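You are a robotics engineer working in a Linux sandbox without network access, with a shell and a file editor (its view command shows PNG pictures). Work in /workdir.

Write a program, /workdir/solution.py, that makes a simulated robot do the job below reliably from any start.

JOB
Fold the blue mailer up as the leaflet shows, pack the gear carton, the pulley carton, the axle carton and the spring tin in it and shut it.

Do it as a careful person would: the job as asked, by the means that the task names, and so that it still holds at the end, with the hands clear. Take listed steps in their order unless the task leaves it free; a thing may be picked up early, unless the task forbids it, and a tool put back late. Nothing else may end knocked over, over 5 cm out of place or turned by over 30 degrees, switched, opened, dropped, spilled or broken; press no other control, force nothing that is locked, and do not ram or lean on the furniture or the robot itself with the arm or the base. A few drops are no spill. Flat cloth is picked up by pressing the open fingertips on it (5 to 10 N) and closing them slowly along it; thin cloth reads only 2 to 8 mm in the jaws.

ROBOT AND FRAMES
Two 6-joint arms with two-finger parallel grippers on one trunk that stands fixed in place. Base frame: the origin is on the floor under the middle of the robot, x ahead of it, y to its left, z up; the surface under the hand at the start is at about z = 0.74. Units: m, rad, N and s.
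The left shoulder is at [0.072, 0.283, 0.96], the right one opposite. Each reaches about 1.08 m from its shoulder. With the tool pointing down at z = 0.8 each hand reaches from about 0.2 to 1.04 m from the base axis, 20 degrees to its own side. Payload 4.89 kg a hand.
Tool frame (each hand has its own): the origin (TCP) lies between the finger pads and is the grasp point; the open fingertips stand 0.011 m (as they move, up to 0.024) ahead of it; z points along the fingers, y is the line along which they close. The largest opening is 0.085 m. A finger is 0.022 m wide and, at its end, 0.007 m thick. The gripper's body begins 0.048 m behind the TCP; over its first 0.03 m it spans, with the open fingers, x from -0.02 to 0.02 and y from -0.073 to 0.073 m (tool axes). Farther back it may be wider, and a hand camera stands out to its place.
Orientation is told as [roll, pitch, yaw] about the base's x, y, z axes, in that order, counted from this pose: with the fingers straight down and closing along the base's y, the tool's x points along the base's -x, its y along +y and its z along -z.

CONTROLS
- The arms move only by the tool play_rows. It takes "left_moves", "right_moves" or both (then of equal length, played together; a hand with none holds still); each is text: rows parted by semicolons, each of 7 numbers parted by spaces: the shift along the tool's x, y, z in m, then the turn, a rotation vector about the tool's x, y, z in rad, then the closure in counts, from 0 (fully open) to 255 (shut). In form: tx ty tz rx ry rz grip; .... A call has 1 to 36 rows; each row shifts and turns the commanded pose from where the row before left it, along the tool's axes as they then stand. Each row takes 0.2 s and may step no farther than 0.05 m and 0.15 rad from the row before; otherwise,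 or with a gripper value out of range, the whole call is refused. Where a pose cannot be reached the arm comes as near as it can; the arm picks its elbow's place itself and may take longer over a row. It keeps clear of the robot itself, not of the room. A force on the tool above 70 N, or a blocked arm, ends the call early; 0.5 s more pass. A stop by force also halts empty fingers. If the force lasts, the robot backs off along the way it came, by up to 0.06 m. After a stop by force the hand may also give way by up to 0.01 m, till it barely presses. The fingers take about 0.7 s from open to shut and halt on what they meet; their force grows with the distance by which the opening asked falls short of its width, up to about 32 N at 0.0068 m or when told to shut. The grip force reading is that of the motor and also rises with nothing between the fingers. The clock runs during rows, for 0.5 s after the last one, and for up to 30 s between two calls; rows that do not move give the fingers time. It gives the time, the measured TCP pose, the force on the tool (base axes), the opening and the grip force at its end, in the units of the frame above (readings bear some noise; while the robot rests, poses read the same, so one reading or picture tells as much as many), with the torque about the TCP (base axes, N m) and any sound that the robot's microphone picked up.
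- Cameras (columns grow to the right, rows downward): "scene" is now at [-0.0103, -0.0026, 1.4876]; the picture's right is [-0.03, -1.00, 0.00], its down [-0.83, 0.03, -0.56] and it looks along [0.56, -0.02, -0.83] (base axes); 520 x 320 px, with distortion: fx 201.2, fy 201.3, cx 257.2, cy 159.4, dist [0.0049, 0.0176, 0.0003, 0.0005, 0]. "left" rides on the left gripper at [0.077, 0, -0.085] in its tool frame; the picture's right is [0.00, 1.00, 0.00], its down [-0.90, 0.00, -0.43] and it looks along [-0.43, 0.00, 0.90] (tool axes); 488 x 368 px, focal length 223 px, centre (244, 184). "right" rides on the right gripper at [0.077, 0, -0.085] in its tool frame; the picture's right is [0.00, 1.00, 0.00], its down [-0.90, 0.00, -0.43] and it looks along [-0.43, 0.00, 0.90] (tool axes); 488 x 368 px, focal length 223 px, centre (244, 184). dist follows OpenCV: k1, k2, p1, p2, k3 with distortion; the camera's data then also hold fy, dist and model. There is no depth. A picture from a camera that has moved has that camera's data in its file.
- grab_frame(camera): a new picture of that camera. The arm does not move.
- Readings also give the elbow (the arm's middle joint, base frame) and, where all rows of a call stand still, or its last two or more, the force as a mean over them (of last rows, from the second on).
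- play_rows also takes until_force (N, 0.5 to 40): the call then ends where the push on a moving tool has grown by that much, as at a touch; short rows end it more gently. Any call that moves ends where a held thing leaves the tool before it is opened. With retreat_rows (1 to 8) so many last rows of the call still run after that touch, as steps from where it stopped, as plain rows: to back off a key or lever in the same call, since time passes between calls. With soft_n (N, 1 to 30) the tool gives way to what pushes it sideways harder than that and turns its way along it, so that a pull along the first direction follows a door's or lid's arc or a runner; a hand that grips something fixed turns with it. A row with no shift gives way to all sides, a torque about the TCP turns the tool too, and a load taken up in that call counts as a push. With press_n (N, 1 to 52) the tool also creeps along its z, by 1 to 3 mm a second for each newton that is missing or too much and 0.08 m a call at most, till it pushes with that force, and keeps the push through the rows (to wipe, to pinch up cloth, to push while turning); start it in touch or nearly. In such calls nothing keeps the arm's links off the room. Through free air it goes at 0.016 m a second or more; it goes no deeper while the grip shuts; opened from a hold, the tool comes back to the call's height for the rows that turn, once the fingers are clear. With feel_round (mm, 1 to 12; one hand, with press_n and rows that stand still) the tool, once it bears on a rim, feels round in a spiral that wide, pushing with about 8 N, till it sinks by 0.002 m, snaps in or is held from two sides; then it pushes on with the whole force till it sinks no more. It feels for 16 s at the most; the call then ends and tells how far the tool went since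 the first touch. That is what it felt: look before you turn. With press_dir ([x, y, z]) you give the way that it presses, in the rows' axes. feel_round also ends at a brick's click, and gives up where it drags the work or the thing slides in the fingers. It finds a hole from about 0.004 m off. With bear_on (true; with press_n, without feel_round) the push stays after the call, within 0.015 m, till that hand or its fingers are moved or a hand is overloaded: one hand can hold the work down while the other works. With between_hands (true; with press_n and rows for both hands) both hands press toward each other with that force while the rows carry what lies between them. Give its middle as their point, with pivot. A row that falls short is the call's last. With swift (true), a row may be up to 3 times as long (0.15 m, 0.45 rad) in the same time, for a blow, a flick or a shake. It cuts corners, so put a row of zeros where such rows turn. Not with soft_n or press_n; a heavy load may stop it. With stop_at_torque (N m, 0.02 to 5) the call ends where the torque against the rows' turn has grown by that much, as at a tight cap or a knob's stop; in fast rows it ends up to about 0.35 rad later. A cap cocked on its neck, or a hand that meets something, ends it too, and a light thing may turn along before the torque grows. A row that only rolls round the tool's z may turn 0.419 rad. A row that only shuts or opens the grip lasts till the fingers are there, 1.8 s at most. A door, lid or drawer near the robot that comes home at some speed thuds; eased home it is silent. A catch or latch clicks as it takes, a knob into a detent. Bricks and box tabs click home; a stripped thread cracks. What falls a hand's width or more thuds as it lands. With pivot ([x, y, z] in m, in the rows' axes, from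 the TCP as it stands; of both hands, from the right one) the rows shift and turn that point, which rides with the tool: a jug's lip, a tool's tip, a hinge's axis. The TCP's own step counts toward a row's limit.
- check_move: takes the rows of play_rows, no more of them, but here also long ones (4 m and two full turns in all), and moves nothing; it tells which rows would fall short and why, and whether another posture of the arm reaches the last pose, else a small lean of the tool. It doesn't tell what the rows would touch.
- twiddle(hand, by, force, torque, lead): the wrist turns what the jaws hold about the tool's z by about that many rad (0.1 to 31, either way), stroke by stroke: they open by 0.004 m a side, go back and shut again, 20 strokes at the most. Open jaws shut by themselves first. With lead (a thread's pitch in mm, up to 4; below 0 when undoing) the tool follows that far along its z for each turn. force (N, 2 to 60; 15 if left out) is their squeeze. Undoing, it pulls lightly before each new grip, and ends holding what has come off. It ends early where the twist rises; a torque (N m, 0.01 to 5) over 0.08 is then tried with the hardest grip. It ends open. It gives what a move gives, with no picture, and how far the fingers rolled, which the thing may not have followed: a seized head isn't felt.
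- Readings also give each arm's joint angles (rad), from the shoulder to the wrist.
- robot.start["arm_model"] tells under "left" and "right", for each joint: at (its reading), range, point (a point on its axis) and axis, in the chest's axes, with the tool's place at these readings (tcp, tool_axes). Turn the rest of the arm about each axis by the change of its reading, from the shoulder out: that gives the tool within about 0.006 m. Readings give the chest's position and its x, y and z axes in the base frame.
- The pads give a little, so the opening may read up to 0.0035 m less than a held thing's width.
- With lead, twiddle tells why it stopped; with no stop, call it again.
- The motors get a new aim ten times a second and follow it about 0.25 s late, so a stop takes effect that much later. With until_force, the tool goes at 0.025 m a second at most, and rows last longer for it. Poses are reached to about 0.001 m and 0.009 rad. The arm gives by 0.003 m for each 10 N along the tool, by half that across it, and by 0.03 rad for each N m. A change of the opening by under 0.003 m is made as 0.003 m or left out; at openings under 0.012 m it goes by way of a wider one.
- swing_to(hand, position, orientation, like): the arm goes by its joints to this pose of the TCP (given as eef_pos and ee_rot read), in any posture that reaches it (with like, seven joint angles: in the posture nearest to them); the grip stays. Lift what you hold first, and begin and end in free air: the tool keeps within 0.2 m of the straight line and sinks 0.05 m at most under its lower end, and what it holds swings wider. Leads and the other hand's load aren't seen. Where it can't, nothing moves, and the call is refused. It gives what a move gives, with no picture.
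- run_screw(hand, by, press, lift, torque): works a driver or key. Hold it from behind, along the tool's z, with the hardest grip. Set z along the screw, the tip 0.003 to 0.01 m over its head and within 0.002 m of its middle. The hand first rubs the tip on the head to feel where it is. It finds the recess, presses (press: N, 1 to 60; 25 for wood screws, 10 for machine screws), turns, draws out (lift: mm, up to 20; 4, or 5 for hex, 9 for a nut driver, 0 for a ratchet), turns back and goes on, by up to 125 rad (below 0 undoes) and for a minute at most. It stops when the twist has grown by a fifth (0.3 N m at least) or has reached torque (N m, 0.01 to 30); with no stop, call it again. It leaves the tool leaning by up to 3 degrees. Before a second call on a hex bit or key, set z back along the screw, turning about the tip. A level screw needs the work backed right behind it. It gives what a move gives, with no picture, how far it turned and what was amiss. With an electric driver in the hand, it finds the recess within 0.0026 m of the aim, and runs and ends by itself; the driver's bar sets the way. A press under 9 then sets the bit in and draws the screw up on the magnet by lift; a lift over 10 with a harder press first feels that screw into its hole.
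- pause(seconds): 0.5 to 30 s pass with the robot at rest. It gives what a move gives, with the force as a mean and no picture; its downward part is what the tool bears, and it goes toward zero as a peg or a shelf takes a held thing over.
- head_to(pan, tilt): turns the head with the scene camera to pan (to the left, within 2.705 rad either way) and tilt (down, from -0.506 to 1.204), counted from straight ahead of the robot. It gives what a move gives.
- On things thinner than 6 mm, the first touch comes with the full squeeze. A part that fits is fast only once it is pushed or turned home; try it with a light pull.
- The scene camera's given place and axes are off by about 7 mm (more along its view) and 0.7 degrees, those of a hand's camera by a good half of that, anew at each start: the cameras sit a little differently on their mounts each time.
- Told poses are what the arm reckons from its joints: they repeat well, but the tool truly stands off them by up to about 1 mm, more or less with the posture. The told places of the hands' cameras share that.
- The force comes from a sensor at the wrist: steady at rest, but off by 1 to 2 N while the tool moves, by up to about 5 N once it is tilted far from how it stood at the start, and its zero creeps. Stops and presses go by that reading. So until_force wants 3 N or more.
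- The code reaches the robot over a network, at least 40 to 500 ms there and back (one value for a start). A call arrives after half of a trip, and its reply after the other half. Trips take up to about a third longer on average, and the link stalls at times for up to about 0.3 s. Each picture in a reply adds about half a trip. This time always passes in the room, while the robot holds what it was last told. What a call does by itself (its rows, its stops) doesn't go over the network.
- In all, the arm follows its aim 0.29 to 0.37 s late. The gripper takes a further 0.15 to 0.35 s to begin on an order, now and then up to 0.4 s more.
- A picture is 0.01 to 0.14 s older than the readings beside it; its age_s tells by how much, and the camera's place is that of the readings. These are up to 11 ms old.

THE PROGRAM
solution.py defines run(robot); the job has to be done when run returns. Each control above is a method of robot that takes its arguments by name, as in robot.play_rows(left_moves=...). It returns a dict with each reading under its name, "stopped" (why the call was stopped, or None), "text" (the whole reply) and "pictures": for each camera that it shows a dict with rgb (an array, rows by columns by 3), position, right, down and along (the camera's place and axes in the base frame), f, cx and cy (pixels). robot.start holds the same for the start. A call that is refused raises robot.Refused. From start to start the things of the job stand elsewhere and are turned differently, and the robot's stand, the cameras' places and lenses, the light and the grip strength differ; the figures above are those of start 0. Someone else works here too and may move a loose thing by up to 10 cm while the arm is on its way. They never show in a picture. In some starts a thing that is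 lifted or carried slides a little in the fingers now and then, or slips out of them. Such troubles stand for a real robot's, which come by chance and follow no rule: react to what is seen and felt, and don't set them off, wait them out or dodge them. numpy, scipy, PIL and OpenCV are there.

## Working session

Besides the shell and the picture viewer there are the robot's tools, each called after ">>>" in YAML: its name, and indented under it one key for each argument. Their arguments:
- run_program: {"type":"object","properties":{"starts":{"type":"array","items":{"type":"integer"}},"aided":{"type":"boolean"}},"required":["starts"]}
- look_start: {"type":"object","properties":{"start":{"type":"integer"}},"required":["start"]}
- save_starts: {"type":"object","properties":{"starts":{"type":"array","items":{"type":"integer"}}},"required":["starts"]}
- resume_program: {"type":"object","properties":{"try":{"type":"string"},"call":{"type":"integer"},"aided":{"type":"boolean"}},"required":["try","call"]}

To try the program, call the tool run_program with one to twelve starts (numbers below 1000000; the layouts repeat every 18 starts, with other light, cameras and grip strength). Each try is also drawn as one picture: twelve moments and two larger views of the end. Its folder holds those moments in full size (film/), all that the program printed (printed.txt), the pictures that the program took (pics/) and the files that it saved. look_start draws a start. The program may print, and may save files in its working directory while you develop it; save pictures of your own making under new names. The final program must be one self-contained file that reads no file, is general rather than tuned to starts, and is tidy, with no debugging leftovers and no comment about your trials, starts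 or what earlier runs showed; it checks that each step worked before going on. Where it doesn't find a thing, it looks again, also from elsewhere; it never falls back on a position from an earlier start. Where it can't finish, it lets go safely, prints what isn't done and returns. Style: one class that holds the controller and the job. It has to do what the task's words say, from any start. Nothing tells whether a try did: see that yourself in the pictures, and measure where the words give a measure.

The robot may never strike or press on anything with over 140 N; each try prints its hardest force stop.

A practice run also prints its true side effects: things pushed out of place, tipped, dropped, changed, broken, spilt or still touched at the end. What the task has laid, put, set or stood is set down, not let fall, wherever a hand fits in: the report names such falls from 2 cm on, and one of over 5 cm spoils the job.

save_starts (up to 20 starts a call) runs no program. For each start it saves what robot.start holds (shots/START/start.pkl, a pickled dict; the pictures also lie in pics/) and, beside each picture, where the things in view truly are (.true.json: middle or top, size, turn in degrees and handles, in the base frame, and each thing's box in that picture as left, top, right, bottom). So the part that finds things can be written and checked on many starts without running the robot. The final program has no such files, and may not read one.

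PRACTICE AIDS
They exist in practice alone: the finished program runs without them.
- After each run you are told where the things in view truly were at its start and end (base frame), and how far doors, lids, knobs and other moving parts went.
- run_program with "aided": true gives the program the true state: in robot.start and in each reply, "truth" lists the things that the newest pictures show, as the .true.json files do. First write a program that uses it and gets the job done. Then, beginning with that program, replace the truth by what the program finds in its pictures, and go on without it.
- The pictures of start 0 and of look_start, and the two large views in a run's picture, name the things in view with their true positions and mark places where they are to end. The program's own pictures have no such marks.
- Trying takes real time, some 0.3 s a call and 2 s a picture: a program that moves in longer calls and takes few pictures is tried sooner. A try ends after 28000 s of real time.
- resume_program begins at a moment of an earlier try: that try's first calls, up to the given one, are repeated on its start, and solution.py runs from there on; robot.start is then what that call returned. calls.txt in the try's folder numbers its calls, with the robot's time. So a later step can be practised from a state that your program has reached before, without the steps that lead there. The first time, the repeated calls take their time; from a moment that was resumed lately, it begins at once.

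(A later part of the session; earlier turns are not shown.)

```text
truly, at the start (base frame, m): blue mailer middle [0.597, -0.092, 0.741], turned -38.0 degrees; gear carton middle [0.358, 0.093, 0.749], turned -126.0 degrees; blue mailer inside top [0.6, -0.089, 0.743], turned -38.0 degrees; pulley carton middle [0.321, 0.189, 0.749], turned 115.0 degrees; axle carton middle [0.438, 0.172, 0.748], turned -32.0 degrees; spring tin middle [0.53, 0.19, 0.749], turned 15.0 degrees; blue mailer front wall middle [0.541, -0.165, 0.741], turned to 0.0 degrees (shut 90.0, open 0.0); leaflet middle [0.891, 0.233, 0.873], turned -45.0 degrees; blue mailer right front ear middle [0.646, -0.245, 0.741], turned to -0.0 degrees (shut 90.0, open 0.0); blue mailer left front ear middle [0.437, -0.084, 0.741], turned to -0.0 degrees (shut 90.0, open 0.0); blue mailer right outer wall middle [0.708, -0.177, 0.741], turned to 0.0 degrees (shut 90.0, open 0.0); blue mailer left lid wing middle [0.615, 0.128, 0.741], turned to 0.0 degrees (shut 90.0, open 0.0); blue mailer left outer wall middle [0.486, -0.007, 0.741], turned to 0.0 degrees (shut 90.0, open 0.0); blue mailer right wall top middle [0.736, -0.199, 0.741], turned to 0.0 degrees (shut 90.0, open 0.0); blue mailer back wall middle [0.654, -0.018, 0.741], turned to -0.0 degrees (shut 90.0, open 0.0); blue mailer tuck flap middle [0.763, 0.124, 0.741], turned to -0.0 degrees (shut 90.0, open 0.0)
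truly, at the end (base frame, m): blue mailer left wall top middle [0.508, -0.05, 0.804], turned to 92.1 degrees (shut 90.0, open 0.0); blue mailer right wall top middle [0.658, -0.198, 0.804], turned to 93.2 degrees (shut 90.0, open 0.0); blue mailer left lid wing middle [0.514, -0.055, 0.779], turned to 89.1 degrees (shut 90.0, open 0.0); blue mailer right lid wing middle [0.653, -0.192, 0.779], turned to 89.0 degrees (shut 90.0, open 0.0); blue mailer left outer wall middle [0.506, -0.048, 0.773], turned to 89.6 degrees (shut 90.0, open 0.0); blue mailer right outer wall middle [0.66, -0.201, 0.773], turned to 89.6 degrees (shut 90.0, open 0.0); blue mailer left inner wall middle [0.511, -0.053, 0.773], turned to 87.2 degrees (shut 90.0, open 0.0); blue mailer right inner wall middle [0.655, -0.196, 0.773], turned to 86.1 degrees (shut 90.0, open 0.0); blue mailer lid middle [0.583, -0.124, 0.802], turned to 91.5 degrees (shut 90.0, open 0.0); red magnet middle [0.784, -0.367, 0.759], turned -45.0 degrees; blue mailer front wall middle [0.539, -0.168, 0.773], turned to 89.5 degrees (shut 90.0, open 0.0); blue mailer back wall middle [0.626, -0.081, 0.773], turned to 90.7 degrees (shut 90.0, open 0.0); steel yoke ring middle [0.866, -0.301, 0.756], turned 135.0 degrees; brown bearing bridge middle [0.979, -0.244, 0.744], turned -45.0 degrees; motor foot middle [0.983, -0.417, 0.786], turned -45.0 degrees
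truly, parts that move: blue mailer front wall turns from 90 (shut) to 0 (open) degrees: 0 at the start, 0 to 153.5 on the way, 89.5 at the end; blue mailer right front ear turns from 90 (shut) to 0 (open) degrees: -0 at the start, -47.8 to 150.3 on the way, 89.5 at the end; blue mailer left front ear turns from 90 (shut) to 0 (open) degrees: -0 at the start, -47.8 to 151.1 on the way, 89.5 at the end; blue mailer right outer wall turns from 90 (shut) to 0 (open) degrees: 0 at the start, 0 to 90.4 on the way, 89.6 at the end; blue mailer left lid wing turns from 90 (shut) to 0 (open) degrees: 0 at the start, -0.6 to 156.1 on the way, 89.1 at the end; blue mailer left outer wall turns from 90 (shut) to 0 (open) degrees: 0 at the start, -1.4 to 90.4 on the way, 89.6 at the end; blue mailer right wall top turns from 90 (shut) to 0 (open) degrees: 0 at the start, 0 to 99.1 on the way, 93.2 at the end; blue mailer back wall turns from 90 (shut) to 0 (open) degrees: -0 at the start, -1.5 to 150.6 on the way, 90.7 at the end

start 116: the program ran to its end; ended at 1077 s after 627 calls; force stops 0; side effects: none; picture: runs/051_start116/film.png
truly, at the start (base frame, m): blue mailer middle [0.39, -0.137, 0.741], turned -113.0 degrees; gear carton middle [0.251, 0.169, 0.749], turned 71.0 degrees; blue mailer inside top [0.394, -0.138, 0.743], turned -113.0 degrees; pulley carton middle [0.673, 0.102, 0.749], turned 31.0 degrees; axle carton middle [0.564, 0.102, 0.748], turned 127.0 degrees; spring tin middle [0.372, 0.161, 0.749], turned -112.0 degrees; leaflet middle [0.792, -0.183, 0.873], turned -90.0 degrees; blue mailer tuck flap middle [0.641, -0.243, 0.741], turned to -0.0 degrees (shut 90.0, open 0.0); blue mailer lid middle [0.56, -0.209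, 0.741], turned to -0.0 degrees (shut 90.0, open 0.0); blue mailer left lid wing middle [0.608, -0.098, 0.741], turned to 0.0 degrees (shut 90.0, open 0.0); blue mailer back wall middle [0.476, -0.173, 0.741], turned to -0.0 degrees (shut 90.0, open 0.0); blue mailer right lid wing middle [0.514, -0.32, 0.741], turned to 0.0 degrees (shut 90.0, open 0.0); blue mailer left back ear middle [0.526, -0.05, 0.741], turned to 0.0 degrees (shut 90.0, open 0.0); door lever middle [0.922, 0.411, 1.021], turned to -0.0 degrees (shut 0.0, open 40.0); blue mailer right back ear middle [0.423, -0.294, 0.741], turned to 0.0 degrees (shut 90.0, open 0.0); blue mailer left inner wall middle [0.472, 0.056, 0.741], turned to 0.0 degrees (shut 90.0, open 0.0)
truly, at the end (base frame, m): blue mailer left wall top middle [0.449, -0.01, 0.804], turned to 92.6 degrees (shut 90.0, open 0.0); blue mailer right wall top middle [0.442, -0.22, 0.804], turned to 93.5 degrees (shut 90.0, open 0.0); blue mailer left lid wing middle [0.45, -0.02, 0.779], turned to 93.0 degrees (shut 90.0, open 0.0); blue mailer left outer wall middle [0.449, -0.007, 0.773], turned to 89.6 degrees (shut 90.0, open 0.0); blue mailer right lid wing middle [0.443, -0.211, 0.779], turned to 91.8 degrees (shut 90.0, open 0.0); blue mailer right outer wall middle [0.442, -0.224, 0.773], turned to 89.6 degrees (shut 90.0, open 0.0); blue mailer left inner wall middle [0.449, -0.014, 0.773], turned to 86.7 degrees (shut 90.0, open 0.0); blue mailer right inner wall middle [0.442, -0.217, 0.773], turned to 85.9 degrees (shut 90.0, open 0.0); blue mailer lid middle [0.446, -0.115, 0.802], turned to 91.5 degrees (shut 90.0, open 0.0); blue mailer front wall middle [0.384, -0.113, 0.773], turned to 89.4 degrees (shut 90.0,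 open 0.0); blue mailer back wall middle [0.507, -0.117, 0.773], turned to 90.7 degrees (shut 90.0, open 0.0); red magnet middle [0.295, -0.514, 0.759], turned -90.0 degrees; steel yoke ring middle [0.4, -0.525, 0.756], turned 90.0 degrees; blue magnet middle [0.295, -0.589, 0.759], turned -90.0 degrees; brown bearing bridge middle [0.52, -0.565, 0.744], turned -90.0 degrees; leaflet middle [0.792, -0.183, 0.873], turned -90.0 degrees
truly, parts that move: blue mailer tuck flap turns from 90 (shut) to 0 (open) degrees: -0 at the start, -0 to 100.8 on the way, 88.1 at the end; blue mailer lid turns from 90 (shut) to 0 (open) degrees: -0 at the start, -55.6 to 91.5 on the way, 91.5 at the end; blue mailer left lid wing turns from 90 (shut) to 0 (open) degrees: 0 at the start, -0.8 to 156.1 on the way, 93 at the end; blue mailer back wall turns from 90 (shut) to 0 (open) degrees: -0 at the start, -1.7 to 150.9 on the way, 90.7 at the end; blue mailer right lid wing turns from 90 (shut) to 0 (open) degrees: 0 at the start, -0.3 to 154.4 on the way, 91.8 at the end; blue mailer left back ear turns from 90 (shut) to 0 (open) degrees: 0 at the start, -39 to 151.1 on the way, 89.5 at the end; door lever turns from 0 (shut) to 40 (open) degrees: -0 at the start, -0 to -0 on the way, -0 at the end; blue mailer right back ear turns from 90 (shut) to 0 (open) degrees: 0 at the start, -17 to 151.3 on the way, 89.5 at the end

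start 119: the program ran to its end; ended at 1231 s after 619 calls; force stops 0; side effects: none; picture: runs/051_start119/film.png
truly, at the start (base frame, m): blue mailer middle [0.632, -0.073, 0.741], turned -40.0 degrees; gear carton middle [0.374, 0.087, 0.749], turned -47.0 degrees; blue mailer inside top [0.634, -0.07, 0.743], turned -40.0 degrees; pulley carton middle [0.473, 0.188, 0.749], turned 21.0 degrees; axle carton middle [0.578, 0.215, 0.748], turned 90.0 degrees; spring tin middle [0.63, 0.304, 0.749], turned -99.0 degrees; blue mailer front wall middle [0.572, -0.145, 0.741], turned to 0.0 degrees (shut 90.0, open 0.0); blue mailer right front ear middle [0.674, -0.229, 0.741], turned to -0.0 degrees (shut 90.0, open 0.0); blue mailer right outer wall middle [0.739, -0.163, 0.741], turned to 0.0 degrees (shut 90.0, open 0.0); blue mailer right wall top middle [0.766, -0.185, 0.741], turned to 0.0 degrees (shut 90.0, open 0.0); blue mailer back wall middle [0.691, -0.002, 0.741], turned to -0.0 degrees (shut 90.0, open 0.0); blue mailer left front ear middle [0.471, -0.059, 0.741], turned to -0.0 degrees (shut 90.0, open 0.0); blue mailer right back ear middle [0.792, -0.088, 0.741], turned to 0.0 degrees (shut 90.0, open 0.0); blue mailer right inner wall middle [0.792, -0.207, 0.741], turned to 0.0 degrees (shut 90.0, open 0.0); blue mailer left outer wall middle [0.524, 0.016, 0.741], turned to 0.0 degrees (shut 90.0, open 0.0); blue mailer left wall top middle [0.497, 0.039, 0.741], turned to 0.0 degrees (shut 90.0, open 0.0)
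truly, at the end (base frame, m): blue mailer left wall top middle [0.588, 0.161, 0.804], turned to 92.7 degrees (shut 90.0, open 0.0); blue mailer right wall top middle [0.594, -0.049, 0.804], turned to 92.8 degrees (shut 90.0, open 0.0); blue mailer left lid wing middle [0.589, 0.152, 0.779], turned to 93.5 degrees (shut 90.0, open 0.0); blue mailer left outer wall middle [0.588, 0.165, 0.773], turned to 89.6 degrees (shut 90.0, open 0.0); blue mailer right lid wing middle [0.594, -0.041, 0.779], turned to 89.1 degrees (shut 90.0, open 0.0); blue mailer right outer wall middle [0.594, -0.052, 0.773], turned to 89.6 degrees (shut 90.0, open 0.0); blue mailer left inner wall middle [0.589, 0.157, 0.773], turned to 86.7 degrees (shut 90.0, open 0.0); blue mailer right inner wall middle [0.594, -0.045, 0.773], turned to 86.6 degrees (shut 90.0, open 0.0); blue mailer lid middle [0.592, 0.056, 0.802], turned to 91.4 degrees (shut 90.0, open 0.0); blue mailer front wall middle [0.529, 0.055, 0.773], turned to 89.3 degrees (shut 90.0, open 0.0); blue mailer back wall middle [0.652, 0.058, 0.773], turned to 90.9 degrees (shut 90.0, open 0.0); red magnet middle [0.82, -0.332, 0.759], turned -45.0 degrees; leaflet middle [0.932, 0.269, 0.873], turned -44.0 degrees
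truly, parts that move: blue mailer front wall turns from 90 (shut) to 0 (open) degrees: 0 at the start, 0 to 153.7 on the way, 89.3 at the end; blue mailer right front ear turns from 90 (shut) to 0 (open) degrees: -0 at the start, -48.5 to 149.3 on the way, 89.6 at the end; blue mailer right outer wall turns from 90 (shut) to 0 (open) degrees: 0 at the start, 0 to 90.4 on the way, 89.6 at the end; blue mailer right wall top turns from 90 (shut) to 0 (open) degrees: 0 at the start, -0.1 to 99.1 on the way, 92.8 at the end; blue mailer back wall turns from 90 (shut) to 0 (open) degrees: -0 at the start, -1.5 to 150.4 on the way, 90.9 at the end; blue mailer left front ear turns from 90 (shut) to 0 (open) degrees: -0 at the start, -48.5 to 149.1 on the way, 89.5 at the end; blue mailer right back ear turns from 90 (shut) to 0 (open) degrees: 0 at the start, -15.7 to 151.4 on the way, 89.5 at the end; blue mailer right inner wall turns from 90 (shut) to 0 (open) degrees: 0 at the start, 0 to 109.5 on the way, 86.6 at the end

start 121: the program ran to its end; ended at 1321 s after 692 calls; force stops 0; side effects: none; picture: runs/051_start121/film.png
truly, at the start (base frame, m): blue mailer middle [0.518, -0.184, 0.741], turned 56.0 degrees; gear carton middle [0.389, 0.186, 0.749], turned -100.0 degrees; blue mailer inside top [0.514, -0.182, 0.743], turned 56.0 degrees; pulley carton middle [0.469, 0.108, 0.749], turned 94.0 degrees; axle carton middle [0.716, 0.067, 0.748], turned -11.0 degrees; spring tin middle [0.579, 0.166, 0.749], turned 99.0 degrees; blue mailer front wall middle [0.595, -0.236, 0.741], turned to 0.0 degrees (shut 90.0, open 0.0); blue mailer right front ear middle [0.668, -0.126, 0.741], turned to -0.0 degrees (shut 90.0, open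 0.0); blue mailer left front ear middle [0.52, -0.345, 0.741], turned to -0.0 degrees (shut 90.0, open 0.0); blue mailer right outer wall middle [0.596, -0.068, 0.741], turned to 0.0 degrees (shut 90.0, open 0.0); blue mailer back wall middle [0.44, -0.132, 0.741], turned to -0.0 degrees (shut 90.0, open 0.0); blue mailer left outer wall middle [0.439, -0.3, 0.741], turned to 0.0 degrees (shut 90.0, open 0.0); blue mailer right wall top middle [0.615, -0.039, 0.741], turned to 0.0 degrees (shut 90.0, open 0.0); blue mailer left wall top middle [0.42, -0.329, 0.741], turned to 0.0 degrees (shut 90.0, open 0.0); blue mailer right back ear middle [0.515, -0.023, 0.741], turned to 0.0 degrees (shut 90.0, open 0.0); blue mailer left back ear middle [0.368, -0.243, 0.741], turned to 0.0 degrees (shut 90.0, open 0.0)
truly, at the end (base frame, m): blue mailer left wall top middle [0.469, -0.064, 0.804], turned to 92.0 degrees (shut 90.0, open 0.0); blue mailer right wall top middle [0.508, -0.27, 0.804], turned to 93.5 degrees (shut 90.0, open 0.0); blue mailer left lid wing middle [0.471, -0.073, 0.779], turned to 92.8 degrees (shut 90.0, open 0.0); blue mailer left outer wall middle [0.468, -0.06, 0.773], turned to 89.6 degrees (shut 90.0, open 0.0); blue mailer right lid wing middle [0.507, -0.262, 0.779], turned to 91.0 degrees (shut 90.0, open 0.0); blue mailer right outer wall middle [0.509, -0.274, 0.773], turned to 89.6 degrees (shut 90.0, open 0.0); blue mailer left inner wall middle [0.469, -0.067, 0.773], turned to 87.4 degrees (shut 90.0, open 0.0); blue mailer right inner wall middle [0.507, -0.267, 0.773], turned to 85.9 degrees (shut 90.0, open 0.0); blue mailer lid middle [0.489, -0.167, 0.802], turned to 91.5 degrees (shut 90.0, open 0.0); blue mailer front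 wall middle [0.428, -0.179, 0.773], turned to 89.4 degrees (shut 90.0, open 0.0); red magnet middle [0.395, -0.514, 0.759], turned -90.0 degrees; steel yoke ring middle [0.5, -0.525, 0.756], turned 90.0 degrees; blue mailer back wall middle [0.548, -0.156, 0.773], turned to 90.7 degrees (shut 90.0, open 0.0); blue magnet middle [0.395, -0.589, 0.759], turned -90.0 degrees; brown bearing bridge middle [0.62, -0.565, 0.744], turned -90.0 degrees; motor foot middle [0.5, -0.69, 0.786], turned -90.0 degrees
truly, parts that move: blue mailer front wall turns from 90 (shut) to 0 (open) degrees: 0 at the start, 0 to 154.7 on the way, 89.4 at the end; blue mailer right front ear turns from 90 (shut) to 0 (open) degrees: -0 at the start, -52.2 to 149.5 on the way, 89.5 at the end; blue mailer left front ear turns from 90 (shut) to 0 (open) degrees: -0 at the start, -52.2 to 150.7 on the way, 89.5 at the end; blue mailer right outer wall turns from 90 (shut) to 0 (open) degrees: 0 at the start, 0 to 90.4 on the way, 89.6 at the end; blue mailer back wall turns from 90 (shut) to 0 (open) degrees: -0 at the start, -1.7 to 149.9 on the way, 90.7 at the end; blue mailer left outer wall turns from 90 (shut) to 0 (open) degrees: 0 at the start, -3.5 to 90.4 on the way, 89.6 at the end; blue mailer right wall top turns from 90 (shut) to 0 (open) degrees: 0 at the start, 0 to 99.4 on the way, 93.5 at the end; blue mailer left wall top turns from 90 (shut) to 0 (open) degrees: 0 at the start, -1.6 to 99 on the way, 92 at the end

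start 122: the program ran to its end; ended at 1252 s after 606 calls; force stops 0; side effects: none; picture: runs/051_start122/film.png
truly, at the start (base frame, m): blue mailer middle [0.349, -0.142, 0.741], turned -81.0 degrees; gear carton middle [0.299, 0.157, 0.749], turned 118.0 degrees; blue mailer inside top [0.353, -0.141, 0.743], turned -81.0 degrees; pulley carton middle [0.57, 0.079, 0.749], turned -95.0 degrees; axle carton middle [0.424, 0.188, 0.748], turned -32.0 degrees; spring tin middle [0.443, 0.083, 0.749], turned 1.0 degrees; blue mailer lid middle [0.532, -0.114, 0.741], turned to -0.0 degrees (shut 90.0, open 0.0); blue mailer right lid wing middle [0.551, -0.233, 0.741], turned to 0.0 degrees (shut 90.0, open 0.0); leaflet middle [0.774, -0.093, 0.873], turned -87.0 degrees; blue mailer tuck flap middle [0.618, -0.101, 0.741], turned to -0.0 degrees (shut 90.0, open 0.0); blue mailer back wall middle [0.441, -0.128, 0.741], turned to -0.0 degrees (shut 90.0, open 0.0); blue mailer right back ear middle [0.46, -0.259, 0.741], turned to 0.0 degrees (shut 90.0, open 0.0); blue mailer left lid wing middle [0.514, 0.005, 0.741], turned to 0.0 degrees (shut 90.0, open 0.0); blue mailer left back ear middle [0.42, 0.003, 0.741], turned to 0.0 degrees (shut 90.0, open 0.0); blue mailer right outer wall middle [0.37, -0.28, 0.741], turned to 0.0 degrees (shut 90.0, open 0.0); blue mailer right wall top middle [0.376, -0.315, 0.741], turned to 0.0 degrees (shut 90.0, open 0.0)
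truly, at the end (base frame, m): blue mailer left wall top middle [0.423, -0.035, 0.804], turned to 92.2 degrees (shut 90.0, open 0.0); blue mailer right wall top middle [0.465, -0.241, 0.804], turned to 94.6 degrees (shut 90.0, open 0.0); blue mailer left lid wing middle [0.426, -0.044, 0.779], turned to 93.3 degrees (shut 90.0, open 0.0); blue mailer left outer wall middle [0.423, -0.032, 0.773], turned to 89.6 degrees (shut 90.0, open 0.0); blue mailer right lid wing middle [0.464, -0.232, 0.779], turned to 92.8 degrees (shut 90.0, open 0.0); blue mailer right outer wall middle [0.466, -0.244, 0.773], turned to 89.6 degrees (shut 90.0, open 0.0); blue mailer left inner wall middle [0.424, -0.039, 0.773], turned to 87.1 degrees (shut 90.0, open 0.0); blue mailer right inner wall middle [0.464, -0.237, 0.773], turned to 84.7 degrees (shut 90.0, open 0.0); blue mailer lid middle [0.445, -0.138, 0.802], turned to 91.5 degrees (shut 90.0, open 0.0); blue mailer front wall middle [0.384, -0.15, 0.773], turned to 89.4 degrees (shut 90.0, open 0.0); steel yoke ring middle [0.4, -0.525, 0.756], turned 90.0 degrees; blue mailer back wall middle [0.504, -0.126, 0.773], turned to 90.7 degrees (shut 90.0, open 0.0); red magnet middle [0.295, -0.514, 0.759], turned -90.0 degrees; brown bearing bridge middle [0.52, -0.565, 0.744], turned -90.0 degrees; blue magnet middle [0.295, -0.589, 0.759], turned -90.0 degrees; motor foot middle [0.4, -0.69, 0.786], turned -90.0 degrees
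truly, parts that move: blue mailer lid turns from 90 (shut) to 0 (open) degrees: -0 at the start, -54.9 to 91.5 on the way, 91.5 at the end; blue mailer right lid wing turns from 90 (shut) to 0 (open) degrees: 0 at the start, -0.3 to 155.8 on the way, 92.8 at the end; blue mailer tuck flap turns from 90 (shut) to 0 (open) degrees: -0 at the start, -0 to 98.6 on the way, 88.1 at the end; blue mailer back wall turns from 90 (shut) to 0 (open) degrees: -0 at the start, -1.6 to 151.7 on the way, 90.7 at the end; blue mailer right back ear turns from 90 (shut) to 0 (open) degrees: 0 at the start, -18.5 to 149.7 on the way, 89.5 at the end; blue mailer left lid wing turns from 90 (shut) to 0 (open) degrees: 0 at the start, -0.8 to 156.8 on the way, 93.3 at the end; blue mailer left back ear turns from 90 (shut) to 0 (open) degrees: 0 at the start, -42 to 151 on the way, 89.5 at the end; blue mailer right outer wall turns from 90 (shut) to 0 (open) degrees: 0 at the start, 0 to 90.3 on the way, 89.6 at the end

start 123: the program ran to its end; ended at 1277 s after 665 calls; force stops 0; side effects: none; picture: runs/051_start123/film.png
truly, at the start (base frame, m): blue mailer middle [0.399, -0.192, 0.741], turned -119.0 degrees; gear carton middle [0.332, 0.199, 0.749], turned -160.0 degrees; blue mailer inside top [0.402, -0.194, 0.743], turned -119.0 degrees; pulley carton middle [0.576, 0.093, 0.749], turned -114.0 degrees; axle carton middle [0.434, 0.115, 0.748], turned -23.0 degrees; spring tin middle [0.255, 0.09, 0.749], turned -114.0 degrees; leaflet middle [0.796, -0.183, 0.873], turned -89.0 degrees; blue mailer left lid wing middle [0.619, -0.177, 0.741], turned to 0.0 degrees (shut 90.0, open 0.0); blue mailer tuck flap middle [0.637, -0.324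, 0.741], turned to -0.0 degrees (shut 90.0, open 0.0); blue mailer lid middle [0.56, -0.282, 0.741], turned to -0.0 degrees (shut 90.0, open 0.0); blue mailer left back ear middle [0.543, -0.121, 0.741], turned to 0.0 degrees (shut 90.0, open 0.0); blue mailer back wall middle [0.48, -0.237, 0.741], turned to -0.0 degrees (shut 90.0, open 0.0); blue mailer left inner wall middle [0.5, -0.009, 0.741], turned to 0.0 degrees (shut 90.0, open 0.0); blue mailer right lid wing middle [0.502, -0.387, 0.741], turned to 0.0 degrees (shut 90.0, open 0.0); blue mailer left wall top middle [0.484, -0.039, 0.741], turned to 0.0 degrees (shut 90.0, open 0.0); blue mailer left outer wall middle [0.467, -0.07, 0.741], turned to 0.0 degrees (shut 90.0, open 0.0)
truly, at the end (base frame, m): blue mailer left wall top middle [0.454, 0.006, 0.804], turned to 93.9 degrees (shut 90.0, open 0.0); blue mailer right wall top middle [0.451, -0.204, 0.804], turned to 93.4 degrees (shut 90.0, open 0.0); blue mailer left outer wall middle [0.454, 0.01, 0.773], turned to 89.6 degrees (shut 90.0, open 0.0); blue mailer left lid wing middle [0.454, -0.004, 0.779], turned to 93.9 degrees (shut 90.0, open 0.0); blue mailer right lid wing middle [0.452, -0.195, 0.779], turned to 92.5 degrees (shut 90.0, open 0.0); blue mailer right outer wall middle [0.451, -0.207, 0.773], turned to 89.6 degrees (shut 90.0, open 0.0); blue mailer left inner wall middle [0.454, 0.002, 0.773], turned to 85.4 degrees (shut 90.0, open 0.0); blue mailer right inner wall middle [0.451, -0.2, 0.773], turned to 86.0 degrees (shut 90.0, open 0.0); blue mailer lid middle [0.453, -0.099, 0.802], turned to 91.5 degrees (shut 90.0, open 0.0); blue mailer front wall middle [0.391, -0.098, 0.773], turned to 89.4 degrees (shut 90.0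, open 0.0); blue mailer back wall middle [0.513, -0.1, 0.773], turned to 90.7 degrees (shut 90.0, open 0.0); red magnet middle [0.295, -0.514, 0.759], turned -90.0 degrees; steel yoke ring middle [0.4, -0.525, 0.756], turned 90.0 degrees; blue magnet middle [0.295, -0.589, 0.759], turned -90.0 degrees; brown bearing bridge middle [0.52, -0.565, 0.744], turned -90.0 degrees; leaflet middle [0.799, -0.182, 0.873], turned -89.0 degrees
truly, parts that move: blue mailer left lid wing turns from 90 (shut) to 0 (open) degrees: 0 at the start, -0.7 to 157.6 on the way, 93.9 at the end; blue mailer tuck flap turns from 90 (shut) to 0 (open) degrees: -0 at the start, -0.3 to 99 on the way, 88.1 at the end; blue mailer lid turns from 90 (shut) to 0 (open) degrees: -0 at the start, -56 to 91.5 on the way, 91.5 at the end; blue mailer left back ear turns from 90 (shut) to 0 (open) degrees: 0 at the start, -40.6 to 150.4 on the way, 89.5 at the end; blue mailer back wall turns from 90 (shut) to 0 (open) degrees: -0 at the start, -1.6 to 151.3 on the way, 90.7 at the end; blue mailer left inner wall turns from 90 (shut) to 0 (open) degrees: 0 at the start, 0 to 99 on the way, 85.4 at the end; blue mailer right lid wing turns from 90 (shut) to 0 (open) degrees: 0 at the start, -0.3 to 155.3 on the way, 92.5 at the end; blue mailer left wall top turns from 90 (shut) to 0 (open) degrees: 0 at the start, -1.5 to 99 on the way, 93.9 at the end

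start 125: the program ran to its end; ended at 1235 s after 625 calls; force stops 0; side effects: none; picture: runs/051_start125/film.png
truly, at the start (base frame, m): blue mailer middle [0.641, -0.185, 0.741], turned -50.0 degrees; gear carton middle [0.388, -0.051, 0.749], turned 14.0 degrees; blue mailer inside top [0.644, -0.183, 0.743], turned -50.0 degrees; pulley carton middle [0.378, 0.073, 0.749], turned 45.0 degrees; axle carton middle [0.432, 0.202, 0.748], turned -108.0 degrees; spring tin middle [0.466, 0.111, 0.749], turned -35.0 degrees; leaflet middle [0.831, 0.212, 0.873], turned -41.0 degrees; blue mailer right front ear middle [0.655, -0.346, 0.741], turned to -0.0 degrees (shut 90.0, open 0.0); blue mailer right outer wall middle [0.731, -0.293, 0.741], turned to 0.0 degrees (shut 90.0, open 0.0); blue mailer right wall top middle [0.753, -0.32, 0.741], turned to 0.0 degrees (shut 90.0, open 0.0); blue mailer front wall middle [0.57, -0.245, 0.741], turned to 0.0 degrees (shut 90.0, open 0.0); blue mailer right inner wall middle [0.775, -0.346, 0.741], turned to 0.0 degrees (shut 90.0, open 0.0); blue mailer right back ear middle [0.796, -0.229, 0.741], turned to 0.0 degrees (shut 90.0, open 0.0); red magnet middle [0.784, -0.438, 0.759], turned -45.0 degrees; blue mailer back wall middle [0.713, -0.126, 0.741], turned to -0.0 degrees (shut 90.0, open 0.0); blue mailer left lid wing middle [0.707, 0.026, 0.741], turned to 0.0 degrees (shut 90.0, open 0.0)
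truly, at the end (base frame, m): blue mailer left wall top middle [0.517, -0.091, 0.804], turned to 93.6 degrees (shut 90.0, open 0.0); blue mailer right wall top middle [0.645, -0.258, 0.804], turned to 93.6 degrees (shut 90.0, open 0.0); blue mailer left lid wing middle [0.523, -0.098, 0.779], turned to 93.5 degrees (shut 90.0, open 0.0); blue mailer left outer wall middle [0.515, -0.089, 0.773], turned to 89.6 degrees (shut 90.0, open 0.0); blue mailer right outer wall middle [0.647, -0.261, 0.773], turned to 89.6 degrees (shut 90.0, open 0.0); blue mailer right lid wing middle [0.64, -0.25, 0.779], turned to 93.5 degrees (shut 90.0, open 0.0); blue mailer left inner wall middle [0.519, -0.094, 0.773], turned to 85.7 degrees (shut 90.0, open 0.0); blue mailer right inner wall middle [0.642, -0.255, 0.773], turned to 85.7 degrees (shut 90.0, open 0.0); blue mailer lid middle [0.582, -0.174, 0.802], turned to 91.5 degrees (shut 90.0, open 0.0); blue mailer front wall middle [0.532, -0.212, 0.773], turned to 89.5 degrees (shut 90.0, open 0.0); red magnet middle [0.784, -0.438, 0.759], turned -45.0 degrees; blue mailer back wall middle [0.629, -0.138, 0.773], turned to 90.7 degrees (shut 90.0, open 0.0); steel yoke ring middle [0.866, -0.371, 0.756], turned 135.0 degrees; blue magnet middle [0.837, -0.491, 0.759], turned -45.0 degrees; brown bearing bridge middle [0.979, -0.315, 0.744], turned -45.0 degrees; motor foot middle [0.983, -0.488, 0.786], turned -45.0 degrees
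truly, parts that move: blue mailer right front ear turns from 90 (shut) to 0 (open) degrees: -0 at the start, -55.2 to 151.2 on the way, 89.5 at the end; blue mailer right outer wall turns from 90 (shut) to 0 (open) degrees: 0 at the start, 0 to 90.4 on the way, 89.6 at the end; blue mailer right wall top turns from 90 (shut) to 0 (open) degrees: 0 at the start, 0 to 99.4 on the way, 93.6 at the end; blue mailer front wall turns from 90 (shut) to 0 (open) degrees: 0 at the start, 0 to 155.4 on the way, 89.5 at the end; blue mailer right inner wall turns from 90 (shut) to 0 (open) degrees: 0 at the start, 0 to 109.2 on the way, 85.7 at the end; blue mailer right back ear turns from 90 (shut) to 0 (open) degrees: 0 at the start, -18.3 to 149.5 on the way, 89.5 at the end; blue mailer back wall turns from 90 (shut) to 0 (open) degrees: -0 at the start, -0.3 to 151.1 on the way, 90.7 at the end; blue mailer left lid wing turns from 90 (shut) to 0 (open) degrees: 0 at the start, -0.9 to 156.9 on the way, 93.5 at the end

start 127: the program ran to its end; ended at 122 s after 88 calls; force stops 0; side effects: none; picture: runs/051_start127/film.png
truly, at the start (base frame, m): blue mailer middle [0.38, -0.501, 0.741], turned -98.0 degrees; gear carton middle [0.277, -0.084, 0.749], turned 109.0 degrees; blue mailer inside top [0.384, -0.502, 0.743], turned -98.0 degrees; pulley carton middle [0.277, -0.207, 0.749], turned 121.0 degrees; axle carton middle [0.541, -0.156, 0.748], turned -71.0 degrees; spring tin middle [0.377, -0.227, 0.749], turned -103.0 degrees; blue mailer right back ear middle [0.453, -0.645, 0.741], turned to 0.0 degrees (shut 90.0, open 0.0); blue mailer right lid wing middle [0.548, -0.645, 0.741], turned to 0.0 degrees (shut 90.0,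 open 0.0); blue mailer left inner wall middle [0.407, -0.294, 0.741], turned to 0.0 degrees (shut 90.0, open 0.0); blue mailer back wall middle [0.472, -0.514, 0.741], turned to -0.0 degrees (shut 90.0, open 0.0); blue mailer lid middle [0.563, -0.526, 0.741], turned to -0.0 degrees (shut 90.0, open 0.0); blue mailer right outer wall middle [0.361, -0.64, 0.741], turned to 0.0 degrees (shut 90.0, open 0.0); steel yoke ring middle [0.4, -0.775, 0.756], turned 90.0 degrees; blue mailer right wall top middle [0.357, -0.675, 0.741], turned to 0.0 degrees (shut 90.0, open 0.0); blue mailer left wall top middle [0.403, -0.328, 0.741], turned to 0.0 degrees (shut 90.0, open 0.0); blue mailer right inner wall middle [0.352, -0.709, 0.741], turned to 0.0 degrees (shut 90.0, open 0.0)
truly, at the end (base frame, m): blue mailer middle [0.38, -0.501, 0.741], turned -98.0 degrees; gear carton middle [0.277, -0.084, 0.749], turned 109.0 degrees; blue mailer inside top [0.384, -0.502, 0.743], turned -98.0 degrees; pulley carton middle [0.277, -0.207, 0.749], turned 121.0 degrees; axle carton middle [0.541, -0.156, 0.748], turned -71.0 degrees; spring tin middle [0.377, -0.227, 0.749], turned -103.0 degrees; blue mailer left back ear middle [0.488, -0.382, 0.741], turned to 0.0 degrees (shut 90.0, open 0.0); blue mailer left wall top middle [0.403, -0.328, 0.741], turned to 0.0 degrees (shut 90.0, open 0.0); blue mailer left inner wall middle [0.407, -0.294, 0.741], turned to 0.0 degrees (shut 90.0, open 0.0); blue mailer left outer wall middle [0.398, -0.363, 0.741], turned to 0.0 degrees (shut 90.0, open 0.0); blue mailer left lid wing middle [0.579, -0.406, 0.741], turned to 0.0 degrees (shut 90.0, open 0.0); blue mailer back wall middle [0.472, -0.514, 0.741], turned to -0.0 degrees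 (shut 90.0, open 0.0); blue mailer left front ear middle [0.306, -0.358, 0.741], turned to -0.0 degrees (shut 90.0, open 0.0); blue mailer lid middle [0.563, -0.526, 0.741], turned to -0.0 degrees (shut 90.0, open 0.0); leaflet middle [0.793, -0.401, 0.873], turned -88.0 degrees; blue mailer right outer wall middle [0.361, -0.64, 0.741], turned to 0.0 degrees (shut 90.0, open 0.0)
truly, parts that move: blue mailer right back ear turns from 90 (shut) to 0 (open) degrees: 0 at the start, 0 to 0 on the way, 0 at the end; blue mailer right lid wing turns from 90 (shut) to 0 (open) degrees: 0 at the start, 0 to 0 on the way, 0 at the end; blue mailer left inner wall turns from 90 (shut) to 0 (open) degrees: 0 at the start, 0 to 0 on the way, 0 at the end; blue mailer back wall turns from 90 (shut) to 0 (open) degrees: -0 at the start, -0 to -0 on the way, -0 at the end; blue mailer lid turns from 90 (shut) to 0 (open) degrees: -0 at the start, -0 to -0 on the way, -0 at the end; blue mailer right outer wall turns from 90 (shut) to 0 (open) degrees: 0 at the start, 0 to 0 on the way, 0 at the end; blue mailer right wall top turns from 90 (shut) to 0 (open) degrees: 0 at the start, 0 to 0 on the way, 0 at the end; blue mailer left wall top turns from 90 (shut) to 0 (open) degrees: 0 at the start, 0 to 0 on the way, 0 at the end

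start 131: the program ran to its end; ended at 1680 s after 934 calls; force stops 0; side effects: none; picture: runs/051_start131/film.png
truly, at the start (base frame, m): blue mailer middle [0.713, -0.103, 0.741], turned -53.0 degrees; gear carton middle [0.57, 0.165, 0.749], turned 113.0 degrees; blue mailer inside top [0.716, -0.1, 0.743], turned -53.0 degrees; pulley carton middle [0.464, 0.001, 0.749], turned 100.0 degrees; axle carton middle [0.633, 0.22, 0.748], turned 148.0 degrees; spring tin middle [0.525, 0.096, 0.749], turned -137.0 degrees; blue mailer right front ear middle [0.719, -0.263, 0.741], turned to -0.0 degrees (shut 90.0, open 0.0); blue mailer front wall middle [0.639, -0.158, 0.741], turned to 0.0 degrees (shut 90.0, open 0.0); door lever middle [0.715, 0.66, 1.021], turned to -0.0 degrees (shut 0.0, open 40.0); blue mailer right outer wall middle [0.797, -0.214, 0.741], turned to 0.0 degrees (shut 90.0, open 0.0); blue mailer right wall top middle [0.818, -0.242, 0.741], turned to 0.0 degrees (shut 90.0, open 0.0); blue mailer right inner wall middle [0.839, -0.269, 0.741], turned to 0.0 degrees (shut 90.0, open 0.0); blue mailer left front ear middle [0.56, -0.052, 0.741], turned to -0.0 degrees (shut 90.0, open 0.0); blue mailer right back ear middle [0.866, -0.153, 0.741], turned to 0.0 degrees (shut 90.0, open 0.0); blue mailer back wall middle [0.787, -0.046, 0.741], turned to -0.0 degrees (shut 90.0, open 0.0); blue mailer left outer wall middle [0.628, 0.009, 0.741], turned to 0.0 degrees (shut 90.0, open 0.0)
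truly, at the end (base frame, m): blue mailer left wall top middle [0.576, 0.121, 0.804], turned to 93.2 degrees (shut 90.0, open 0.0); blue mailer right wall top middle [0.509, -0.078, 0.804], turned to 92.6 degrees (shut 90.0, open 0.0); blue mailer left lid wing middle [0.574, 0.112, 0.779], turned to 92.5 degrees (shut 90.0, open 0.0); blue mailer left outer wall middle [0.577, 0.124, 0.773], turned to 89.6 degrees (shut 90.0, open 0.0); blue mailer right lid wing middle [0.513, -0.07, 0.779], turned to 93.7 degrees (shut 90.0, open 0.0); blue mailer right outer wall middle [0.508, -0.082, 0.773], turned to 89.6 degrees (shut 90.0, open 0.0); blue mailer left inner wall middle [0.575, 0.118, 0.773], turned to 86.1 degrees (shut 90.0, open 0.0); blue mailer right inner wall middle [0.511, -0.075, 0.773], turned to 86.7 degrees (shut 90.0, open 0.0); blue mailer lid middle [0.543, 0.021, 0.802], turned to 91.5 degrees (shut 90.0, open 0.0); blue mailer front wall middle [0.484, 0.041, 0.773], turned to 89.7 degrees (shut 90.0, open 0.0); blue mailer back wall middle [0.601, 0.002, 0.773], turned to 90.5 degrees (shut 90.0, open 0.0)
truly, parts that move: blue mailer right front ear turns from 90 (shut) to 0 (open) degrees: -0 at the start, -46.9 to 150.9 on the way, 90 at the end; blue mailer front wall turns from 90 (shut) to 0 (open) degrees: 0 at the start, 0 to 153.3 on the way, 89.7 at the end; door lever turns from 0 (shut) to 40 (open) degrees: -0 at the start, -0 to -0 on the way, -0 at the end; blue mailer right outer wall turns from 90 (shut) to 0 (open) degrees: 0 at the start, 0 to 90.4 on the way, 89.6 at the end; blue mailer right wall top turns from 90 (shut) to 0 (open) degrees: 0 at the start, 0 to 99.6 on the way, 92.6 at the end; blue mailer right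 inner wall turns from 90 (shut) to 0 (open) degrees: 0 at the start, -0.1 to 109.6 on the way, 86.7 at the end; blue mailer left front ear turns from 90 (shut) to 0 (open) degrees: -0 at the start, -46.9 to 150.9 on the way, 89.5 at the end; blue mailer right back ear turns from 90 (shut) to 0 (open) degrees: 0 at the start, -17.8 to 151 on the way, 89.5 at the end
```

```bash
cd /workdir; for d in runs/051_*; do echo $d; grep -E "^(PRINT|CRASH|END)" $d/log.txt | sed -E "s/^END sim ([0-9]+) \{[^}]*\}/END \1/" | cut -c1-220; done; cat runs/051_start127/log.txt | cut -c1-200 | head -60; sed -n '/def survey/,/def calibrate/p' src/c_vision.py
```

```text
runs/051_start109
PRINT Mishap in finding the blank: the left hand did not get through: out of reach.
PRINT Mishap in finding the blank: the left hand did not get through: out of reach.
PRINT Mishap in raising the front wall: the fold did not stay.
PRINT Mishap in folding the left wing: the jaws did not close on the axle carton.
PRINT Mishap in folding the left wing: there is no room to take the axle carton.
PRINT Mishap in folding the left wing: there is no room to take the axle carton.
PRINT Mishap in folding the left wing: the jaws did not close on the axle carton.
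PRINT The mailer is folded, packed and shut.
END 1754 {'g': '-54 27 12', 'p': '-63 -25 12', 'a': '44 35 11', 's': '28 -15 12'}
runs/051_start110
PRINT Mishap in packing the spring tin: the jaws did not close on the spring tin.
PRINT The mailer is folded, packed and shut.
END 1273 {'g': '-55 25 12', 'p': '-59 -25 12', 'a': '43 36 11', 's': '27 -13 12'}
runs/051_start112
PRINT The mailer is folded, packed and shut.
END 1027 {'g': '-55 26 12', 'p': '-60 -24 12', 'a': '41 35 11', 's': '25 -13 12'}
runs/051_start114
PRINT Mishap in raising the front wall: the fold did not stay.
PRINT The mailer is folded, packed and shut.
END 1071 {'g': '-56 30 12', 'p': '-60 -24 12', 'a': '41 35 11', 's': '26 -14 12'}
runs/051_start116
PRINT Mishap in packing the spring tin: the spring tin slipped out of the jaws.
PRINT The mailer is folded, packed and shut.
END 1076 {'g': '-54 23 12', 'p': '-58 -24 12', 'a': '40 36 11', 's': '26 -15 12'}
runs/051_start119
PRINT The mailer is folded, packed and shut.
END 1230 {'g': '-55 27 12', 'p': '-59 -24 12', 'a': '43 36 11', 's': '27 -14 12'}
runs/051_start121
PRINT Mishap in packing the spring tin: the spring tin slipped out of the jaws.
PRINT The mailer is folded, packed and shut.
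END 1320 {'g': '-56 27 12', 'p': '-61 -24 12', 'a': '38 35 11', 's': '26 -15 12'}
runs/051_start122
PRINT The mailer is folded, packed and shut.
END 1250 {'g': '-55 25 12', 'p': '-59 -25 12', 'a': '41 36 11', 's': '26 -15 12'}
runs/051_start123
PRINT The mailer is folded, packed and shut.
END 1276 {'g': '-55 26 12', 'p': '-59 -26 12', 'a': '42 35 11', 's': '26 -15 12'}
runs/051_start125
PRINT The mailer is folded, packed and shut.
END 1234 {'g': '-57 29 12', 'p': '-61 -25 12', 'a': '38 35 11', 's': '27 -15 12'}
runs/051_start127
PRINT Mishap in finding the blank: the left hand did not get through: out of reach.
PRINT Mishap in finding the blank: the left hand did not get through: out of reach.
PRINT Mishap in finding the blank: the left hand did not get through: out of reach.
PRINT Mishap in finding the blank: the left hand did not get through: out of reach.
PRINT Mishap in finding the blank: the left hand did not get through: out of reach.
PRINT Mishap in finding the blank: the left hand did not get through: out of reach.
PRINT Giving up: finding the blank did not work
PRINT Not done: finding the blank, lifting the back wall, raising the front wall, squaring the back wall, straightening the lid, folding the right back ear, folding the right front ear, folding the left back ear, folding
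END 122 {'g': '-404 -154 9', 'p': '-282 -141 9', 'a': '-360 116 8', 's': '-272 -40 9'}
runs/051_start131
PRINT Mishap in lifting the back wall: the spring tin slipped out of the jaws.
PRINT Mishap in squaring the back wall: there is no room to take the axle carton.
PRINT Mishap in squaring the back wall: the axle carton slipped out of the jaws.
PRINT Mishap in packing the spring tin: the spring tin slipped out of the jaws.
PRINT Mishap in packing the spring tin: the spring tin slipped out of the jaws.
PRINT The mailer is folded, packed and shut.
END 1679 {'g': '-55 25 12', 'p': '-60 -23 12', 'a': '43 35 11', 's': '25 -13 12'}
=== 0 finding the blank  call 0 sim 0 real 0 cpu 0 mem 86
#2 park L -687.3 -23.5 299.4 e -0.0 -0.8 -0.6 F 0 -0 0 w0 o -1 -1 1 
#3 park R 31.6 21.1 299.8 e 0.5 0.2 -0.2 F -0 0 0 w0 o 0 0 0 
#7 survey L -192.1 33.9 299.2 e -0.0 -0.9 -0.8 F 0 -0 -1 w0 o -0 0 0 
#9 survey L -176.7 19.6 299.4 e 0.3 -0.5 -0.6 F 0 0 0 w0 o 0 -0 0 
   ! left hand out of reach, approached as far as the arm can: row 3 (row 3: joint 3 at its end (1 is at the shoulder); short by 0.023 m and 0.017 rad)
#11 survey L -159.1 88.0 215.1 e -5.4 -15.0 105.1 F -0 -0 1 w0 o 0 -0 1 out of reach
PRINT Mishap in finding the blank: the left hand did not get through: out of reach.
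#12 set_jaws L -159.3 88.0 214.8 e -0.2 -0.0 -0.2 F 0 -0 0 w13 o -0 -0 1 
#13 retreat L -175.1 85.7 215.1 e 0.6 -0.2 0.1 F 0 -0 -0 w13 o 0 -0 1 
#14 set_jaws R 31.3 21.1 299.9 e -0.4 -0.2 0.4 F -0 -1 0 w13 o 0 -0 0 
#15 retreat R 31.3 21.1 299.9 e -0.4 -0.2 0.4 F 0 -0 0 w13 o 0 -0 0 
=== again
#17 park L -687.3 -23.7 299.6 e -0.1 -0.9 -0.4 F 1 1 0 w0 o 1 -0 1 
#21 survey L -192.5 33.5 299.9 e -0.4 -1.3 -0.1 F -0 0 0 w0 o -0 -0 1 
#23 survey L -177.0 20.1 299.4 e -0.0 -0.1 -0.6 F -0 0 1 w0 o -0 0 1 
   ! left hand out of reach, approached as far as the arm can: row 3 (row 3: joint 3 at its end (1 is at the shoulder); short by 0.022 m and 0.017 rad)
#25 survey L -158.7 87.9 216.3 e -5.1 -15.3 106.3 F 0 -1 0 w0 o -0 -1 2 out of reach
PRINT Mishap in finding the blank: the left hand did not get through: out of reach.
#26 set_jaws L -158.6 88.0 215.7 e 0.1 0.1 -0.5 F -0 -0 0 w13 o -0 -1 1 
#27 retreat L -175.5 85.9 216.1 e -0.1 0.1 -0.1 F 1 -0 0 w13 o -0 -0 1 
#28 set_jaws R 31.1 21.0 300.3 e -0.2 -0.0 0.1 F -0 -1 1 w25 o 1 -0 0 
#29 retreat R 31.1 21.0 300.3 e -0.2 -0.0 0.1 F -0 -1 1 w25 o 1 -0 0 
=== again
#31 park L -687.6 -23.6 299.1 e -0.3 -0.8 -0.9 F 1 1 0 w0 o -0 -0 0 
#35 survey L -192.7 34.7 299.2 e -0.5 -0.0 -0.8 F -0 -0 0 w0 o -0 -0 1 
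#37 survey L -177.4 20.7 299.5 e -0.5 0.5 -0.5 F 0 0 0 w0 o 0 -0 0 
   ! left hand out of reach, approached as far as the arm can: row 3 (row 3: joint 3 at its end (1 is at the shoulder); short by 0.023 m and 0.017 rad)
#39 survey L -159.3 88.8 215.1 e -5.7 -14.2 105.1 F 0 0 -0 w0 o -0 -1 1 out of reach
PRINT Mishap in finding the blank: the left hand did not get through: out of reach.
#40 set_jaws L -159.8 88.2 215.5 e -0.5 -0.7 0.5 F 0 0 0 w13 o -0 -0 1 
#41 retreat L -175.9 86.6 215.2 e -0.0 -0.2 0.2 F 0 0 0 w13 o 0 -0 1 
#42 set_jaws R 31.2 21.0 301.4 e -0.2 -0.1 0.2 F -0 -0 1 w37 o 0 -0 0 
#43 retreat R 31.2 21.0 301.4 e -0.2 -0.1 0.2 F -0 -0 1 w37 o 0 -0 1 
=== again
#45 park L -687.5 -22.7 302.5 e -0.3 0.1 2.5 F 0 0 0 w0 o 0 1 1 
#49 survey L -192.4 34.5 299.4 e -0.2 -0.2 -0.6 F -0 -0 0 w0 o -1 -0 1 
#51 survey L -177.2 20.9 299.7 e -0.0 0.7 -0.3 F -0 0 0 w0 o -0 -0 1 
   ! left hand out of reach, approached as far as the arm can: row 3 (row 3: joint 3 at its end (1 is at the shoulder); short by 0.031 m and 0.035 rad)
#53 survey L -161.1 83.5 222.6 e -7.4 -19.5 112.6 F 0 -0 1 w0 o -0 -0 2 out of reach
PRINT Mishap in finding the blank: the left hand did not get through: out of reach.
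#54 set_jaws L -161.0 83.4 222.5 e 0.1 -0.1 0.0 F -0 0 0 w13 o -0 -0 2 
#55 retreat L -177.2 80.7 221.4 e 0.5 -0.8 -1.1 F 0 0 0 w13 o 0 0 1 
#56 set_jaws R 31.3 20.9 303.0 e -0.1 -0.0 0.0 F -0 0 1 w49 o 1 -0 0 
#57 retreat R 31.3 20.9 303.0 e -0.1 -0.0 0.0 F -0 0 1 w49 o 1 -0 -0 
=== again
#59 park L -687.4 -20.6 300.5 e -0.1 2.1 0.5 F 0 0 0 w0 o -0 -0 1 
#63 survey L -192.1 35.0 300.1 e 0.1 0.1 0.1 F -0 0 -0 w0 o -1 0 1 
#65 survey L -177.2 20.0 300.4 e -0.2 -0.2 0.4 F 0 0 0 w0 o -1 0 1 
   ! left hand out of reach, approached as far as the arm can: row 3 (row 3: joint 3 at its end (1 is at the shoulder); short by 0.023 m and 0.017 rad)
#67 survey L -159.1 88.4 216.7 e -5.5 -14.7 106.7 F 0 0 -0 w0 o -0 -0 0 out of reach
PRINT Mishap in finding the blank: the left hand did not get through: out of reach.
#68 set_jaws L -159.3 88.2 216.7 e -0.2 -0.2 0.1 F -0 -0 0 w13 o -0 0 1 
#69 retreat L -175.4 86.8 216.0 e 0.4 0.5 -0.6 F 1 0 0 w13 o -0 0 1 
#70 set_jaws R 31.0 21.0 305.3 e -0.1 -0.1 0.1 F 0 0 1 w61 o 1 0 1 
#71 retreat R 31.0 21.0 305.3 e -0.1 -0.1 0.1 F 0 -0 1 w61 o 1 0 0 
=== again
#73 park L -688.0 -22.9 299.7 e -0.8 -0.1 -0.3 F 0 -0 0 w0 o -0 -0 1 
#77 survey L -192.5 33.6 298.6 e -0.4 -1.1 -1.4 F 0 0 0 w0 o -1 1 0 
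#79 survey L -177.0 18.8 299.9 e -0.2 -1.4 -0.1 F -0 0 -0 w0 o -1 1 1 
    def survey(self):
        """Finds the blank, learns how the cameras sit from views all round it, and maps the table."""
        views = [self.view_of(camera, self.robot.start["pictures"][camera]) for camera in (SCENE, LEFT, RIGHT)]
        place, match = self.search_mailer(views, self.state, range(-180, 180, 4))
        for pan in (0.0, -0.7, 0.7):
            if match > 0.55:
                break
            for hand, side in SIDE.items():
                self.move(hand, self.overhead(hand, vec(380, -330 * side * (1 + abs(pan)), 0), 320))
            self.note(self.robot.head_to(pan=pan, tilt=0.95))
            place, match = self.search_mailer(self.look(SCENE, LEFT, RIGHT), self.state, range(-180, 180, 4))
        if match <= 0.55:
            raise RuntimeError("the blank was not found")
        self.state.update(place)
        centre = self.to_base(vec(0, 60, 0))
        sight = centre - views[0]["position"]
        self.note(self.robot.head_to(pan=float(np.arctan2(sight[1], sight[0])),
                                     tilt=float(min(np.arctan2(-sight[2], np.hypot(*sight[:2])), 1.15))))
        self.park_both()
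        views = self.look(SCENE, LEFT, RIGHT)
        for hand, side in SIDE.items():
            beside = centre + 130 * turn(z=-90 * side) @ unit(centre * (1, 1, 0))
            for target, height, swing in ((centre, 300, 0), (centre, 300, -80), (beside, 110, -80), (beside, 110, 80)):
                pose = self.overhead(hand, target, height, swing * side)
                if np.linalg.norm(pose.tcp[:2] - centre[:2]) > 190:
                    pose = self.overhead(hand, target, 300, swing * side)
                self.move(hand, pose._replace(tcp=vec(*pose.tcp[:2], max(pose.tcp[2], self.goal[hand].tcp[2] - 100))), pose, step=48)
                views += self.look(hand)
            self.park(hand)
        self.calibrate(views, 20)
        hand = self.nearer_hand(self.frame[1])
        axes = pointing(heading(self.shoulder(hand) - self.frame[1]) - self.state["yaw"])
        self.move(hand, self.in_reach(hand, self.pose((0, 0, 300), axes)), self.pose((0, 0, 25), axes))
        self.state["z"] += self.touch_down(hand, 42, step=1.2) - CARD + 0.4
        self.park(hand)
        self.calibrate(views, 0.3)
        self.map_table(views)
        self.find_items(views)

    def nearer_hand(self, point):
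        return min(SIDE, key=lambda hand: abs(np.linalg.norm((point - self.shoulder(hand))[:2]) - 540))

    def calibrate(self, views, height_spread):
```

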